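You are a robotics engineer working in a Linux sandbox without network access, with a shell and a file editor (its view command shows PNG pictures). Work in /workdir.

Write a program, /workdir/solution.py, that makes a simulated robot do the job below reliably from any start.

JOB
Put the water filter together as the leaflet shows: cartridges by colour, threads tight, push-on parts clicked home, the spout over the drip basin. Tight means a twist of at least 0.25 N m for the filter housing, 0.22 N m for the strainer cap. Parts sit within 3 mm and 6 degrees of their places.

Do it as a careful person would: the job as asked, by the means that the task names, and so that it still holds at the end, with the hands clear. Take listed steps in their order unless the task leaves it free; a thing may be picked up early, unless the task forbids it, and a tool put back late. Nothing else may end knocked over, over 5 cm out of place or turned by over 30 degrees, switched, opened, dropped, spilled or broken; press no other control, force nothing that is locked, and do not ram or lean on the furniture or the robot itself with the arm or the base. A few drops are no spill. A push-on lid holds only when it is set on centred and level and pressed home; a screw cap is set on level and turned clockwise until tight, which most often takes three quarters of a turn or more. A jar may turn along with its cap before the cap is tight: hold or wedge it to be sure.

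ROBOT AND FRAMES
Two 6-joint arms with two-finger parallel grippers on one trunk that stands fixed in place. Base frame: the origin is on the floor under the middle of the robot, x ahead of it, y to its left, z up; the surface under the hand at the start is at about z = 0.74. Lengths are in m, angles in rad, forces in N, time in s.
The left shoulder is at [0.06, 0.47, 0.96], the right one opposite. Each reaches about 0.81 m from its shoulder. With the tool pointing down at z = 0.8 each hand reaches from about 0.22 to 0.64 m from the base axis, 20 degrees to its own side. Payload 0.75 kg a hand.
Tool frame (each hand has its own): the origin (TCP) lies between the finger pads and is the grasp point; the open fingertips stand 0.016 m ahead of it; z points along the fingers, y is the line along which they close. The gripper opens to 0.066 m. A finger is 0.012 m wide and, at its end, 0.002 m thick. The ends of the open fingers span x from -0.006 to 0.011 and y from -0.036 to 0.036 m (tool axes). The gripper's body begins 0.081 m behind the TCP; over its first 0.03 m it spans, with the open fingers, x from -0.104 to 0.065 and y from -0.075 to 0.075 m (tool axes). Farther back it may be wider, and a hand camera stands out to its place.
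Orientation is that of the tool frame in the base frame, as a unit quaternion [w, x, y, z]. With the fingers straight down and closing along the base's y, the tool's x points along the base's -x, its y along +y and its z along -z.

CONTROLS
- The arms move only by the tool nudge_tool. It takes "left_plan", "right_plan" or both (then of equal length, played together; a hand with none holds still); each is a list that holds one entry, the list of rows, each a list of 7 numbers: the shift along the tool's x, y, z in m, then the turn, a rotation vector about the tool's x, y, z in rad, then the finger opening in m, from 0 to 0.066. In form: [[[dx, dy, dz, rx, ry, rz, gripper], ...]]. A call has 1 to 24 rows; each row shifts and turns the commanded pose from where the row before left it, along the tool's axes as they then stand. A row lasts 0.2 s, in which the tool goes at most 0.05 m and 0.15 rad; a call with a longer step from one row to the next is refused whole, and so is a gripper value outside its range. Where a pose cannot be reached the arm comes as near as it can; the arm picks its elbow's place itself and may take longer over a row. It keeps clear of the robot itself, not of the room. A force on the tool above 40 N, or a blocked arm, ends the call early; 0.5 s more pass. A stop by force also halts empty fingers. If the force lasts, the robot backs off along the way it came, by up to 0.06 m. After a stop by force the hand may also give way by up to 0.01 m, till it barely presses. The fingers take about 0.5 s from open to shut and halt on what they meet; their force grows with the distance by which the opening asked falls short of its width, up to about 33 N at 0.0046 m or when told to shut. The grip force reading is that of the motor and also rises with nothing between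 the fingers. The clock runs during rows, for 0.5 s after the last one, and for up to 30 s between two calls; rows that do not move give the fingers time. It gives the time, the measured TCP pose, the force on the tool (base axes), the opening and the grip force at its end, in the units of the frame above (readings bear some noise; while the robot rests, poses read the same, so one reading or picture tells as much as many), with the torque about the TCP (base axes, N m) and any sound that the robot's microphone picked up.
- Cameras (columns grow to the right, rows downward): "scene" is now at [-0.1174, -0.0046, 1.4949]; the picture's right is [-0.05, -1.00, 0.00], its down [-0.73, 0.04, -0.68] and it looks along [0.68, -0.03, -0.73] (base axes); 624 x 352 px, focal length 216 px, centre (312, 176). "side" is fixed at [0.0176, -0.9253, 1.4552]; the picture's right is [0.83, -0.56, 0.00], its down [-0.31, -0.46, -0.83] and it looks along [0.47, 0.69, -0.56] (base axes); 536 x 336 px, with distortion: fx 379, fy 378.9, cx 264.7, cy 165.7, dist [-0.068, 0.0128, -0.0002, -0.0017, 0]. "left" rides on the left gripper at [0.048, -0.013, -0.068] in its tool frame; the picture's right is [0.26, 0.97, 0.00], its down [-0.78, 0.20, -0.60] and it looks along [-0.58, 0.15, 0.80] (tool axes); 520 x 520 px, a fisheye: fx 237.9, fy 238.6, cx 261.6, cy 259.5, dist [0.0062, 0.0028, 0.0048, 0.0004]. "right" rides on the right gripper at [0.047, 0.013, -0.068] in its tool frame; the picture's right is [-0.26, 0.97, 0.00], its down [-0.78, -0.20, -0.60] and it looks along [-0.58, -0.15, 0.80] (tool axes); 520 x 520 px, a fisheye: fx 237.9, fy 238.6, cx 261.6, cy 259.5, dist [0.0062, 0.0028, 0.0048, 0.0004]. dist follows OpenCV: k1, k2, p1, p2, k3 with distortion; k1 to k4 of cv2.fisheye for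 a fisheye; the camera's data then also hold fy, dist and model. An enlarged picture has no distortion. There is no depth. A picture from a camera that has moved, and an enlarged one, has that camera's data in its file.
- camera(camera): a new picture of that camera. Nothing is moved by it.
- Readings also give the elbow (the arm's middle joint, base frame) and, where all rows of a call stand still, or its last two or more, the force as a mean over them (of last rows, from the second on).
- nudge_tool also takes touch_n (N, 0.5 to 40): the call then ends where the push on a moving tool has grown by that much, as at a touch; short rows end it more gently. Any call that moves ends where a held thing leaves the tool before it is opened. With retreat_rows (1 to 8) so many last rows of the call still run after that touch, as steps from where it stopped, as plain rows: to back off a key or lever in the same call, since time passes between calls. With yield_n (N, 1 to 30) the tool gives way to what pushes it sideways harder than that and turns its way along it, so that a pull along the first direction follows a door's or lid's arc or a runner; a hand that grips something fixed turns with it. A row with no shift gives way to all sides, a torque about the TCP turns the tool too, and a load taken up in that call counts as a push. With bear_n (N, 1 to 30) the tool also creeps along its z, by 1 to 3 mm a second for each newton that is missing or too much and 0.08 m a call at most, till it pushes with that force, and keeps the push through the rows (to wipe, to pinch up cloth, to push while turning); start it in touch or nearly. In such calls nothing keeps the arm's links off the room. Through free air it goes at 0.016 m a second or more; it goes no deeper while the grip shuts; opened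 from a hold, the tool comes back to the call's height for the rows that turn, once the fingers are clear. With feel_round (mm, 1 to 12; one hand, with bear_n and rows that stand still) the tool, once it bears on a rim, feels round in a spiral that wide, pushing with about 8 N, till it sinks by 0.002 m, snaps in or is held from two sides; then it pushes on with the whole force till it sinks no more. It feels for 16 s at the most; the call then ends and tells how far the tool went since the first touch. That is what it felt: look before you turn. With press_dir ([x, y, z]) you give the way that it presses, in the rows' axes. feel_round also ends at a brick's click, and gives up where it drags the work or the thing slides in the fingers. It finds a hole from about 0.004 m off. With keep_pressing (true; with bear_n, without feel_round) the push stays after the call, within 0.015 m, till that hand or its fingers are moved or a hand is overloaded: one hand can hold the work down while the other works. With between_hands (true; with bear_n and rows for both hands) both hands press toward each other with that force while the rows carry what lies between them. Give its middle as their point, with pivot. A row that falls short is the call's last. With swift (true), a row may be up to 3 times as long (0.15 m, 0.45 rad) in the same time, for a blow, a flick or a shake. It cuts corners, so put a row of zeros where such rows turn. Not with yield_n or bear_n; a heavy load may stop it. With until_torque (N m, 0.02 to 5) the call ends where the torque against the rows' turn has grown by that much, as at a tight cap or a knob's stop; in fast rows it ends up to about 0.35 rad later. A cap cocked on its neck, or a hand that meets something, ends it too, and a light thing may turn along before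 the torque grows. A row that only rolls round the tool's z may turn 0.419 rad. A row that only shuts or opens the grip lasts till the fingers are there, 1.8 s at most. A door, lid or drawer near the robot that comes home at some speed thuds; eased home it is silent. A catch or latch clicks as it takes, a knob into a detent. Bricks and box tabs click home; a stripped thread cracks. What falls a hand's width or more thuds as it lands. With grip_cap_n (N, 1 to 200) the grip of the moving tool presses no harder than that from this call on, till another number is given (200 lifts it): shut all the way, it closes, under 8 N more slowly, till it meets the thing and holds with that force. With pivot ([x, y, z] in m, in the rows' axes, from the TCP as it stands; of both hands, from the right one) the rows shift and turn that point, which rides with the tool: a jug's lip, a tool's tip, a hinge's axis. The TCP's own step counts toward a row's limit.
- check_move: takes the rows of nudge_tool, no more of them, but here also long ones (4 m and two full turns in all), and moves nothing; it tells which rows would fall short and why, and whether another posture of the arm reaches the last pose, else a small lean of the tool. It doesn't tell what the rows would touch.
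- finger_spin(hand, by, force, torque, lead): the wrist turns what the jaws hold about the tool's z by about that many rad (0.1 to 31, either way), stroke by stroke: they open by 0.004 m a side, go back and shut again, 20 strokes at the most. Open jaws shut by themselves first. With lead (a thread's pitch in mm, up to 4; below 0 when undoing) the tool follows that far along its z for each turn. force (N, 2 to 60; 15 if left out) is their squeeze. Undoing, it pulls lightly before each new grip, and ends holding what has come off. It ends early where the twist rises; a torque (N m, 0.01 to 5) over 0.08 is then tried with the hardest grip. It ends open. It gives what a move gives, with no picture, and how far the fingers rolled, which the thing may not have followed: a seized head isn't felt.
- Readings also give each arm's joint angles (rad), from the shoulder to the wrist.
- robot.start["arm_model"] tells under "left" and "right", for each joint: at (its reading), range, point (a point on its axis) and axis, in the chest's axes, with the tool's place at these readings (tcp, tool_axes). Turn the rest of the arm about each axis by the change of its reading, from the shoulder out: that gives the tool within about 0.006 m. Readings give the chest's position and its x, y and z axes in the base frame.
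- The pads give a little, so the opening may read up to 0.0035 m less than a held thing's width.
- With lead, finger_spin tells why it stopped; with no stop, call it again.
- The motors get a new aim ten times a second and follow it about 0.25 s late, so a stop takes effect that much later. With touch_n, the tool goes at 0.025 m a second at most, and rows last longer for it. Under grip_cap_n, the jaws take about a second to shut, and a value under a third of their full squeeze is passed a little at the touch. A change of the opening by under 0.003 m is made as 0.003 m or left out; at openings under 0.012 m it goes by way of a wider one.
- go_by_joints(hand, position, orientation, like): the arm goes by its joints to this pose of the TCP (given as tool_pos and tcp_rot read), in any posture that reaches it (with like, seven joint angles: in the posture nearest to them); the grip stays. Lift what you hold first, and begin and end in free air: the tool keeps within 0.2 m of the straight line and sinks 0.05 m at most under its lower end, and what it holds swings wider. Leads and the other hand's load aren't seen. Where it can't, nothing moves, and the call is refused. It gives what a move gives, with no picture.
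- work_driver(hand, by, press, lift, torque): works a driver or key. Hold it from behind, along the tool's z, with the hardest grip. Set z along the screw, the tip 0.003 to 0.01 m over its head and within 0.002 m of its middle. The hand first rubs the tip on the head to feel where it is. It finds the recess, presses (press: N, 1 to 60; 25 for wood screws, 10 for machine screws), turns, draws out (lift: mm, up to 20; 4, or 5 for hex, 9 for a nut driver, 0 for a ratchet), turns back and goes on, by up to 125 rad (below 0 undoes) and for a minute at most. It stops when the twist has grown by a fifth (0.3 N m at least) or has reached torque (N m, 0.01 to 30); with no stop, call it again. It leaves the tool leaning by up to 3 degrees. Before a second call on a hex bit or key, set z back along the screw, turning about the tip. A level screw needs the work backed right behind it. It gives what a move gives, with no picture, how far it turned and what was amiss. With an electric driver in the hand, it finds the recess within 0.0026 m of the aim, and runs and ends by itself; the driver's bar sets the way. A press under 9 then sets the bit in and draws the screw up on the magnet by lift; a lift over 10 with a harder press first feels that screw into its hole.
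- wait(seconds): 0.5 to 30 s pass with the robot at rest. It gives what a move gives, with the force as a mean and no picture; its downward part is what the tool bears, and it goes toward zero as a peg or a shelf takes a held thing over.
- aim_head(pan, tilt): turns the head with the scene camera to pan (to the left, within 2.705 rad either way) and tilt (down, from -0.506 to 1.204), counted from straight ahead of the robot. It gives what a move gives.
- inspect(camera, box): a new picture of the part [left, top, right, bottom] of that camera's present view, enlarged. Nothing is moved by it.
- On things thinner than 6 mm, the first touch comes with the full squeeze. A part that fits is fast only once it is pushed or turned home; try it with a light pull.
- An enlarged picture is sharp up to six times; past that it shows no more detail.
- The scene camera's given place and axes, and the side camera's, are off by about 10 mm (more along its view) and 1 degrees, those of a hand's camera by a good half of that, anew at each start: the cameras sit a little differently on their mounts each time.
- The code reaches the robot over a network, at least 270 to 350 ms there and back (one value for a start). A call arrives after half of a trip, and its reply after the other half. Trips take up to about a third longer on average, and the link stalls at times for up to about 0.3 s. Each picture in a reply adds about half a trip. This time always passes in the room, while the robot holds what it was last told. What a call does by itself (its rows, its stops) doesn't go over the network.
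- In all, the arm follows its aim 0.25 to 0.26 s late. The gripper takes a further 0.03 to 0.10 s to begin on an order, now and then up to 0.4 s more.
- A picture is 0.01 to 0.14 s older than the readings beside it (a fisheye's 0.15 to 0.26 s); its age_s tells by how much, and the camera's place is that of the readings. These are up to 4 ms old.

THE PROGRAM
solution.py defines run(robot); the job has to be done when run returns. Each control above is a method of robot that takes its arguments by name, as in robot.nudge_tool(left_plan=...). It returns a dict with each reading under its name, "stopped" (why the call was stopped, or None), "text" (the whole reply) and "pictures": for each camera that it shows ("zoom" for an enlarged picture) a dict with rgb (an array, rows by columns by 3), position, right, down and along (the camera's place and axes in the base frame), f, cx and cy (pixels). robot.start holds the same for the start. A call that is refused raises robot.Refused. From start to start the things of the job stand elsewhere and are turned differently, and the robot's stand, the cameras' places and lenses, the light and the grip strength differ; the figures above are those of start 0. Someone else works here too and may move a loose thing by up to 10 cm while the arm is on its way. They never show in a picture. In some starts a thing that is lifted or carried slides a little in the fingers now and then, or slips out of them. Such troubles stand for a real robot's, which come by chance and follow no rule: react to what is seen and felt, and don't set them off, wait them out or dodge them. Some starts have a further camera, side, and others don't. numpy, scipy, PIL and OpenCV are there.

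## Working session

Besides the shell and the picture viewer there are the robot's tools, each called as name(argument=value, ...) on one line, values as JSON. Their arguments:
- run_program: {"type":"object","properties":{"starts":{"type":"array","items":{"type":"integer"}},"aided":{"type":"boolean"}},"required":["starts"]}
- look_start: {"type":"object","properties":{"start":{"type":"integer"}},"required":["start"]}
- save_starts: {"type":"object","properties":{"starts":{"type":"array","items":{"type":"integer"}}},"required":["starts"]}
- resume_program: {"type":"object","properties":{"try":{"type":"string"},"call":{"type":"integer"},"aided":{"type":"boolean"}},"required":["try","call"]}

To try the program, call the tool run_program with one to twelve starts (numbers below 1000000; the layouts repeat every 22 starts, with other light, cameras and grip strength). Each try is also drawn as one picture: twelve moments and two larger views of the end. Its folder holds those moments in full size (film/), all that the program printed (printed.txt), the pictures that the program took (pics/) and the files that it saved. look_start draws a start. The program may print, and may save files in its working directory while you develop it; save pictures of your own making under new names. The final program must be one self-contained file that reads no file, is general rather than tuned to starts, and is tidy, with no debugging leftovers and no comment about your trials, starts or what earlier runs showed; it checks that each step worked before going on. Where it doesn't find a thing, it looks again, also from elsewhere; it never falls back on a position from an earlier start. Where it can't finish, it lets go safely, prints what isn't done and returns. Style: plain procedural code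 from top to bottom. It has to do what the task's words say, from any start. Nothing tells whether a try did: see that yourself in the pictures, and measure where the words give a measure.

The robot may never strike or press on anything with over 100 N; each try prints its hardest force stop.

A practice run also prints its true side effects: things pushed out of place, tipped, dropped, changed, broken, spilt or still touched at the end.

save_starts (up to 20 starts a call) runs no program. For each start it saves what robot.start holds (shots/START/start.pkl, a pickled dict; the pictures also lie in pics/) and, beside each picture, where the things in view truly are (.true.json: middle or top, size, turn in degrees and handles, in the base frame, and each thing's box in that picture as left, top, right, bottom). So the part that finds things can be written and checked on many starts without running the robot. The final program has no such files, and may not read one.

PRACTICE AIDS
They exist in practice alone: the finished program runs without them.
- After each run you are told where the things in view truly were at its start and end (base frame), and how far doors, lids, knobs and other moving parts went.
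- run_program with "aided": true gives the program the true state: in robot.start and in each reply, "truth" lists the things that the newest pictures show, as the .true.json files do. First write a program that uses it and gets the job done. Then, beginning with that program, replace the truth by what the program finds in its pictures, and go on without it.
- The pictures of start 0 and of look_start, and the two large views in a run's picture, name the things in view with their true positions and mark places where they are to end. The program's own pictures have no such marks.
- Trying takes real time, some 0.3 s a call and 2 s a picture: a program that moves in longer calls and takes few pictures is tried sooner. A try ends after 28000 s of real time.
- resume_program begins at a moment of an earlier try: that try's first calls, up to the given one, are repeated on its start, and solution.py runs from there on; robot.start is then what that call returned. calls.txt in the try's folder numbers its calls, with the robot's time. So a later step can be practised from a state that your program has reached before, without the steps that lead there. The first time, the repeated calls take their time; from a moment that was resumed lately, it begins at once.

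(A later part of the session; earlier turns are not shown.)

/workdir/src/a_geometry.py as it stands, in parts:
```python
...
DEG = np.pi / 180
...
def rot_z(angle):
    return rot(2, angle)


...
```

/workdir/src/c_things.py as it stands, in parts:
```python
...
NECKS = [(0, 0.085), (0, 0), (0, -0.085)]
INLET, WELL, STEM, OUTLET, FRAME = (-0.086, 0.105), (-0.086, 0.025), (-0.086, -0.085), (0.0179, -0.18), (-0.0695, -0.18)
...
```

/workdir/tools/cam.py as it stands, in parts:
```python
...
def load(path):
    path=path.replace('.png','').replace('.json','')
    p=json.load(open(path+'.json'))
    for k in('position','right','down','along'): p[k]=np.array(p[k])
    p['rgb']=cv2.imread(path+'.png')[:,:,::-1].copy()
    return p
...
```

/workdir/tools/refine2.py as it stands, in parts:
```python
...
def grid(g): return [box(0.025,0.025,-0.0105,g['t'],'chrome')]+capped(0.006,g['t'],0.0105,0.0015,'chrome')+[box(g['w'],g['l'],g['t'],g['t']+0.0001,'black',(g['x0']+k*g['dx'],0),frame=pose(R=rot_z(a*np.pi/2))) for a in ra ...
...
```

View /workdir/view/a.png

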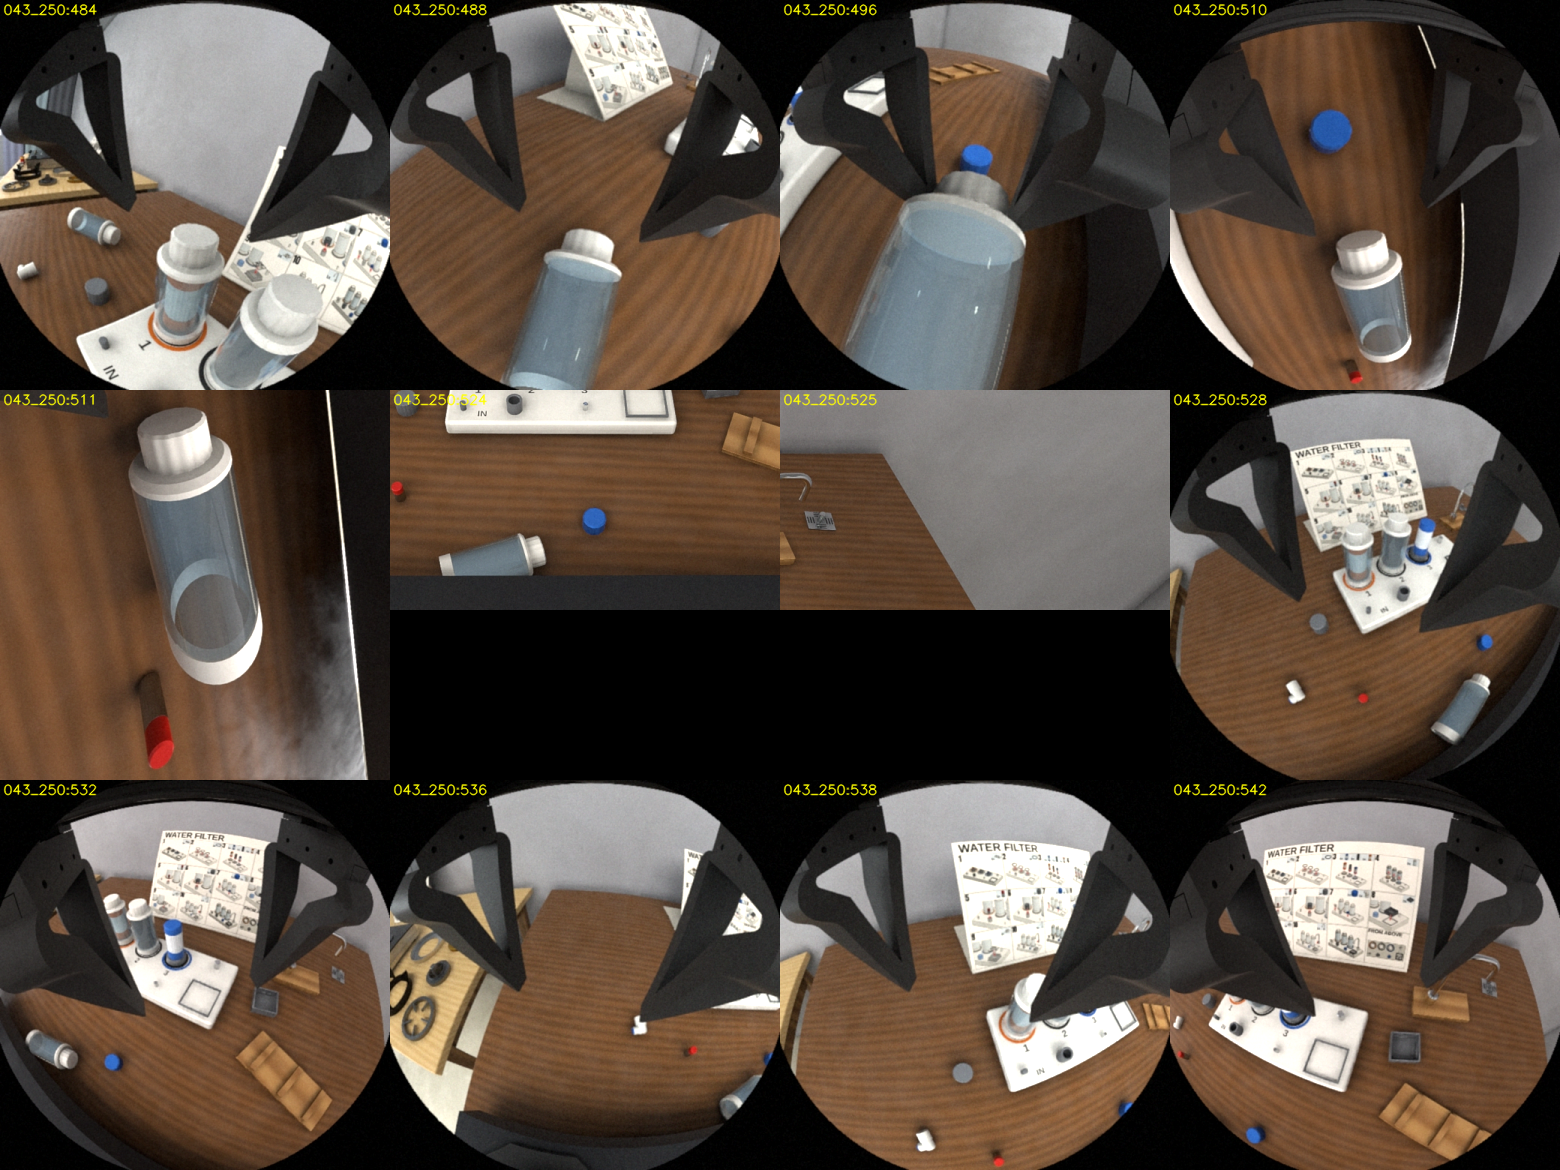

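```bash
cd /workdir && cat > tools/tol043.py <<'E'
exec(open('/workdir/tools/dev.py').read())
# end truth of run 043: cartridges(sed,carb,memb) housings(3) rings(3) gauze cap knob elbow(+yaw) basin(+yaw) grid(+yaw) spout(+yaw); mm
D={251:"564 114 563 29 563 -56|563 114 563 29 562 -56|564 113 563 28 562 -57|477 55|477 54|476 -56|478 139 -91|492 -151 -90|492 -151 89|540 -151 -90",
252:"562 16 561 -70 561 -154|562 15 561 -70 561 -155|563 16 562 -69 562 -155|475 -45|476 -44|475 -154|476 41 -92|491 -250 90|492 -251 0|539 -250 -90",
253:"562 114 562 29 562 -56|563 114 563 29 562 -56|564 113 562 28 561 -57|477 54|477 54|476 -56|477 139 -92|492 -151 -90|493 -150 -90|540 -150 -92",
254:"561 116 561 31 561 -54|561 115 561 30 561 -55|561 115 562 30 561 -55|476 55|475 55|475 -55|475 140 -90|492 -149 180|492 -149 180|539 -149 -91",
255:"568 68 566 -16 563 -101|568 68 566 -17 564 -102|568 67 566 -17 564 -101|480 10|481 11|478 -99|483 96 -91|492 -194 88|493 -193 178|539 -196 -92",
256:"559 169 560 83 561 -2|558 168 559 83 561 -2|559 167 559 82 561 -1|473 107|473 107|475 -3|472 192 -89|493 -98 91|494 -98 91|540 -99 -86",
257:"558 117 559 32 560 -53|558 117 559 32 559 -53|558 116 559 33 559 -53|472 56|472 56|473 -54|472 141 -89|491 -148 -90|492 -148 90|538 -148 -90",
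258:"563 18 562 -67 561 -152|564 18 563 -67 562 -152|565 18 563 -68 563 -152|478 -41|477 -41|476 -151|478 44 -90|492 -246 90|493 -246 89|540 -246 -91",
259:"559 118 560 32 561 -52|558 117 559 32 560 -53|558 117 559 32 562 -52|473 55|473 56|474 -54|472 141 -89|492 -149 -89|492 -149 -1|540 -148 -89"}
N=np.array(sorted(map(tuple,NECKS),key=lambda p:-p[1]))*1e3; m=lambda p:np.array(p)*1e3
for s,t in D.items():
    g=[np.array(x.split(),float) for x in t.split('|')]
    A=np.vstack([N,m(WELL),m(STEM),m(INLET)]); B=np.vstack([g[1].reshape(3,2),g[4],g[5],g[6][:2]])
    a,b=A-A.mean(0),B-B.mean(0); y=np.arctan2((a[:,0]*b[:,1]-a[:,1]*b[:,0]).sum(),(a*b).sum()); R=rot_z(y)[:2,:2]
    f=lambda p:(np.array(p)-A.mean(0))@R.T+B.mean(0); e=lambda P,Q:np.linalg.norm(np.reshape(P,(-1,2))-f(Q),axis=1).max(); y/=DEG
    sq=lambda v:(v-y+45)%90-45
    print(s,'base %.1f | mm: cart %.1f hous %.1f ring %.1f gauze %.1f basin %.1f grid %.1f spout %.1f | deg: elbow %.1f basin %.1f grid %.1f spout %.1f'%(y,e(g[0],N),e(g[1],N),e(g[2],N),e(g[3],m(WELL)),e(g[7][:2],m(FRAME)),e(g[8][:2],m(FRAME)),e(g[9][:2],m(OUTLET)-[40,0]),g[6][2]+90-y,sq(g[7][2]),sq(g[8][2]),g[9][2]+90-y))
E
python3 tools/tol043.py; cat > solution.py <<'E'
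def run(robot):
    print(robot.start.get("stopped"), "|", robot.start.get("heard"), "|", robot.start.get("right_finger_gap"), robot.start.get("right_tool_pos"))
    print(str(robot.start.get("text"))[:600])
E
```

```text
251 base -0.6 | mm: cart 1.3 hous 0.8 ring 1.4 gauze 0.3 basin 1.4 grid 1.4 spout 1.5 | deg: elbow -0.4 basin 0.6 grid -0.4 spout 0.6
252 base -0.7 | mm: cart 0.9 hous 1.0 ring 1.8 gauze 2.0 basin 2.1 grid 3.5 spout 2.2 | deg: elbow -1.3 basin 0.7 grid 0.7 spout 0.7
253 base -0.5 | mm: cart 1.4 hous 0.6 ring 1.7 gauze 1.2 basin 1.2 grid 1.5 spout 1.2 | deg: elbow -1.5 basin 0.5 grid 0.5 spout -1.5
254 base -0.3 | mm: cart 0.6 hous 0.8 ring 1.2 gauze 1.4 basin 1.4 grid 1.4 spout 1.0 | deg: elbow 0.3 basin 0.3 grid 0.3 spout -0.7
255 base -1.8 | mm: cart 1.2 hous 1.2 ring 2.1 gauze 1.9 basin 1.2 grid 2.3 spout 1.1 | deg: elbow 0.8 basin -0.2 grid -0.2 spout -0.2
256 base 0.6 | mm: cart 1.1 hous 1.1 ring 1.8 gauze 0.9 basin 1.6 grid 2.5 spout 2.7 | deg: elbow 0.4 basin 0.4 grid 0.4 spout 3.4
257 base 0.1 | mm: cart 1.4 hous 0.7 ring 1.5 gauze 1.3 basin 1.6 grid 2.6 spout 1.2 | deg: elbow 0.9 basin -0.1 grid -0.1 spout -0.1
258 base -0.9 | mm: cart 1.4 hous 0.8 ring 1.7 gauze 1.2 basin 1.6 grid 2.6 spout 2.1 | deg: elbow 0.9 basin 0.9 grid -0.1 spout -0.1
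259 base 0.4 | mm: cart 1.5 hous 0.8 ring 2.5 gauze 2.1 basin 1.8 grid 1.8 spout 2.0 | deg: elbow 0.6 basin 0.6 grid -1.4 spout 0.6
```

resume_program(try="040_start250", call=516)

```text
refused: try: one of 042_start244, 042_start247, 043_start250, 043_start257, 043_start258, 043_start252, 043_start259, 043_start254, 043_start256, 043_start253, 043_start251, 043_start255
```

```bash
cd /workdir && cp solution_043.py.bak solution.py && md5sum solution.py
```

```text
adeb953cd7f6823d1735e5aa94e6f2d4  solution.py
```

```bash
cd /workdir && sed -n 14,25p src/c_things.py; python3 - <<'E'
import json
t=json.load(open('shots/247/pics/000_scene.true.json'))
t=t if isinstance(t,list) else next(v for v in t.values() if isinstance(v,list))
print([x['name'] for x in t]); print([x for x in t if 'basin' in x['name'] or 'grid' in x['name']])
E
cat > /tmp/pro.py <<'E'
src=open('/workdir/tools/tol043.py').read().split("N=np.array")[0]; exec(src)
G={s:[np.array(x.split(),float) for x in t.split('|')] for s,t in D.items()}
P={s:np.vstack([g[1].reshape(3,2),g[4],g[5],g[6][:2],g[7][:2],g[8][:2],g[9][:2]]) for s,g in G.items()}
M=P[254]-P[254][1]
for _ in range(5):
    Q={}
    for s,B in P.items():
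        a,b=M[:6]-M[:6].mean(0),B[:6]-B[:6].mean(0); y=np.arctan2((a[:,0]*b[:,1]-a[:,1]*b[:,0]).sum(),(a*b).sum())
        Q[s]=(B-B[:6].mean(0))@rot_z(y)[:2,:2]+M[:6].mean(0)
    M=np.mean(list(Q.values()),0)
d=M[0]-M[2]; R=rot_z(np.arctan2(-d[0],d[1]))[:2,:2]; o=M[:3].mean(0)
print('mean layout',((M-o)@R).round(1).tolist())
for s in Q: print(s,'basin',((Q[s][6]-M[6])@R).round(1),'grid',((Q[s][7]-M[6])@R).round(1),'spout',((Q[s][8]-M[8])@R).round(1))
E
python3 /tmp/pro.py; cat > solution.py <<'E'
def run(robot):
    print(robot.start.get("stopped"), "|", robot.start.get("heard"), "|", robot.start.get("right_finger_gap"), robot.start.get("right_tool_pos"))
    print(str(robot.start.get("text"))[:600])
E
```

```text
# The base's own frame lies on its plate under the middle neck, x away from the robot and y to the left.
NECKS = [(0, 0.085), (0, 0), (0, -0.085)]
INLET, WELL, STEM, OUTLET, FRAME = (-0.086, 0.105), (-0.086, 0.025), (-0.086, -0.085), (0.0179, -0.18), (-0.0695, -0.18)
BASE = [box(0.0781, 0.1766, TABLE_TOP - PLATE_TOP, 0, "white", (-0.0353, -0.0463)),
        cyl(0.0046, 0, 0.0156, "grey", INLET), cyl(0.0124, 0, 0.0216, "grey", WELL, 0.0088),
        cyl(0.004, 0, 0.013, "chrome", STEM), cyl(0.004, 0.013, 0.014, "steel", STEM, top=0.003),
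        cyl(0.0068, 0, 0.0188, "chrome", OUTLET), cyl(0.0068, 0.0188, 0.02, "steel", OUTLET, top=0.0056),
        box(0.0331, 0.0331, 0, 0.004, "grey", FRAME, 0.03)]
for neck, colour in zip(NECKS, ("orange", "black", "blue")):
    BASE += [cyl(0.0358, 0, 0.0002, colour, neck, 0.0305), cyl(0.0232, 0, 0.014, "grey", neck), cyl(0.0059, 0.014, 0.0338, colour, neck)]
BASE = [dict(solid, shaded=True) for solid in BASE]

['seal ring', 'sediment cartridge', 'seal ring', 'carbon cartridge', 'seal ring', 'membrane cartridge', 'gauze strainer', 'drip basin', 'drip grid', 'filter housing', 'filter housing', 'filter housing', 'strainer cap', 'inlet elbow', 'tap knob', 'swan-neck spout']
[{'name': 'drip basin', 'centre': [0.582, -0.228, 0.75], 'size': [0.058, 0.058, 0.02], 'yaw': -68.0, 'tilt': 0, 'foot_top_z': [0.74, 0.76], 'box': [428, 177, 450, 195]}, {'name': 'drip grid', 'centre': [0.711, -0.419, 0.75], 'size': [0.05, 0.05, 0.021], 'yaw': 13.0, 'tilt': 0, 'foot_top_z': [0.74, 0.761], 'box': [481, 167, 500, 178]}]
mean layout [[-0.0, 85.0], [0.0, 0.0], [-0.0, -85.0], [-85.9, 25.1], [-86.0, -85.0], [-85.9, 110.1], [-69.3, -179.8], [-68.6, -179.7], [-21.7, -179.8]]
251 basin [-0.4 -0.3] grid [-0.4 -0.3] spout [ 0. -0.]
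252 basin [ 0.1 -0.8] grid [ 1.1 -1.8] spout [ 0.5 -0.5]
253 basin [-0.7 -0.3] grid [0.3 0.8] spout [-0.2  0.9]
254 basin [0.2 0.9] grid [0.2 0.9] spout [-0.3  0.8]
255 basin [0.  0.6] grid [1.  1.6] spout [-0.5 -0.2]
256 basin [ 0.  -0.3] grid [ 1.  -0.3] spout [-0.6 -2. ]
257 basin [0.4 0.5] grid [1.4 0.5] spout [-0.2  0.2]
258 basin [0.3 0.1] grid [1.3 0.1] spout [0.7 0.6]
259 basin [ 0.1 -0.4] grid [ 0.1 -0.4] spout [0.6 0.1]
```

resume_program(try="043_start250", call=516)

```text
start 250: the program ran to its end; ended at 1240 s after 0 calls; force stops 0; side effects: wf housing2 is still touched; picture: runs/044_start250/film.png
truly, at the start (base frame, m): seal ring middle [0.438, -0.31, 0.759], turned -114.0 degrees; sediment cartridge middle [0.574, 0.299, 0.784], turned -91.0 degrees; seal ring middle [0.406, -0.381, 0.759], turned -114.0 degrees; carbon cartridge middle [0.463, 0.459, 0.784], turned 112.0 degrees; seal ring middle [0.374, -0.452, 0.759], turned -114.0 degrees; membrane cartridge middle [0.575, 0.241, 0.784], turned 107.0 degrees; gauze strainer middle [0.336, 0.219, 0.756], turned -169.0 degrees; drip basin middle [0.556, -0.279, 0.75], turned -82.0 degrees; drip grid middle [0.755, -0.499, 0.75], turned 84.0 degrees; filter housing middle [0.667, 0.164, 0.769], turned 89.0 degrees; filter housing middle [0.653, 0.478, 0.769], turned 127.0 degrees; filter housing middle [0.557, 0.404, 0.769], turned -61.0 degrees; strainer cap middle [0.505, 0.235, 0.754], turned 78.0 degrees; inlet elbow middle [0.394, 0.331, 0.75], turned -79.0 degrees; tap knob middle [0.292, -0.059, 0.751], turned -2.0 degrees; swan-neck spout middle [0.67, -0.359, 0.835], turned 4.0 degrees
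truly, at the end (base frame, m): seal ring middle [0.562, 0.032, 0.776], turned -24.0 degrees; sediment cartridge middle [0.561, 0.118, 0.833], turned -80.0 degrees; seal ring middle [0.559, -0.052, 0.776], turned -37.0 degrees; carbon cartridge middle [0.561, 0.033, 0.833], turned 33.0 degrees; seal ring middle [0.561, 0.116, 0.776], turned -2.0 degrees; membrane cartridge middle [0.56, -0.053, 0.833], turned -179.0 degrees; gauze strainer middle [0.336, 0.219, 0.756], turned -169.0 degrees; drip basin middle [0.556, -0.279, 0.75], turned -82.0 degrees; drip grid middle [0.755, -0.499, 0.75], turned 84.0 degrees; filter housing middle [0.561, 0.117, 0.843], turned -176.0 degrees; filter housing middle [0.561, 0.032, 0.843], turned 152.0 degrees; filter housing middle [0.221, 0.075, 0.769], turned -162.0 degrees; strainer cap middle [0.505, 0.235, 0.754], turned 78.0 degrees; inlet elbow middle [0.394, 0.331, 0.75], turned -79.0 degrees; tap knob middle [0.292, -0.059, 0.751], turned -2.0 degrees; swan-neck spout middle [0.67, -0.359, 0.835], turned 4.0 degrees
stopped in row 6 (right hand): the held thing left the tool; the commanded pose is now the measured one | None | 0.0 [0.2852, 0.042, 0.9308]
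clock: 1239.9
left_tool_pos: [0.269, 0.6201, 1.0971]
left_tcp_rot: [-0.006, -0.301, 0.954, -0.001]
left_ft_force: [-1.9, -0.7, -1.4]
left_torque: [0.06, -0.08, 0.0]
left_finger_gap: 0.0558
left_grasp_force: 0.1
left_joint angles: [-0.621, -0.321, 0.0, 1.78, -0.002, 1.696, -0.01]
left_elbow: [0.029, 0.448, 1.2631]
right_tool_pos: [0.2852, 0.042, 0.9308]
right_tcp_rot: [-0.345, 0.622, 0.676, 0.193]
right_ft_force: [0.8, 1.6, 0.6]
right_torque: [-0.04, -0.06, -0.17]
right_finger_gap: 0.0
right_grasp_force: 23.3
right_joint angles: [0.946, 0.48, 0.0, 1.541, 0.935, 0.819, 1.871]
right_elbow: [0.171
```

```bash
cd /workdir && cp solution_043.py.bak solution.py && md5sum solution.py
```

```text
adeb953cd7f6823d1735e5aa94e6f2d4  solution.py
```

```bash
cd /workdir && md5sum solution.py runs/043_start25[09]/solution.py && grep -c "open(\|pickle\|truth" solution.py; python3 - <<'E'
import re
for s in range(250,260):
    k=''.join(dict(nudge_tool='n',go_by_joints='g',camera='c',inspect='i').get(l.split()[-1],'o') for l in open('runs/043_start%d/calls.txt'%s))
    print(s,'table surveys',len(re.findall('i{6,}',k)),'| stop, open, park, survey:',len(re.findall('ngnngi{6}',k)))
E
```

```text
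adeb953cd7f6823d1735e5aa94e6f2d4  solution.py
adeb953cd7f6823d1735e5aa94e6f2d4  runs/043_start250/solution.py
adeb953cd7f6823d1735e5aa94e6f2d4  runs/043_start259/solution.py
0
250 table surveys 10 | stop, open, park, survey: 2
251 table surveys 2 | stop, open, park, survey: 0
252 table surveys 2 | stop, open, park, survey: 0
253 table surveys 2 | stop, open, park, survey: 0
254 table surveys 2 | stop, open, park, survey: 0
255 table surveys 2 | stop, open, park, survey: 0
256 table surveys 3 | stop, open, park, survey: 0
257 table surveys 2 | stop, open, park, survey: 0
258 table surveys 2 | stop, open, park, survey: 0
259 table surveys 3 | stop, open, park, survey: 0
```

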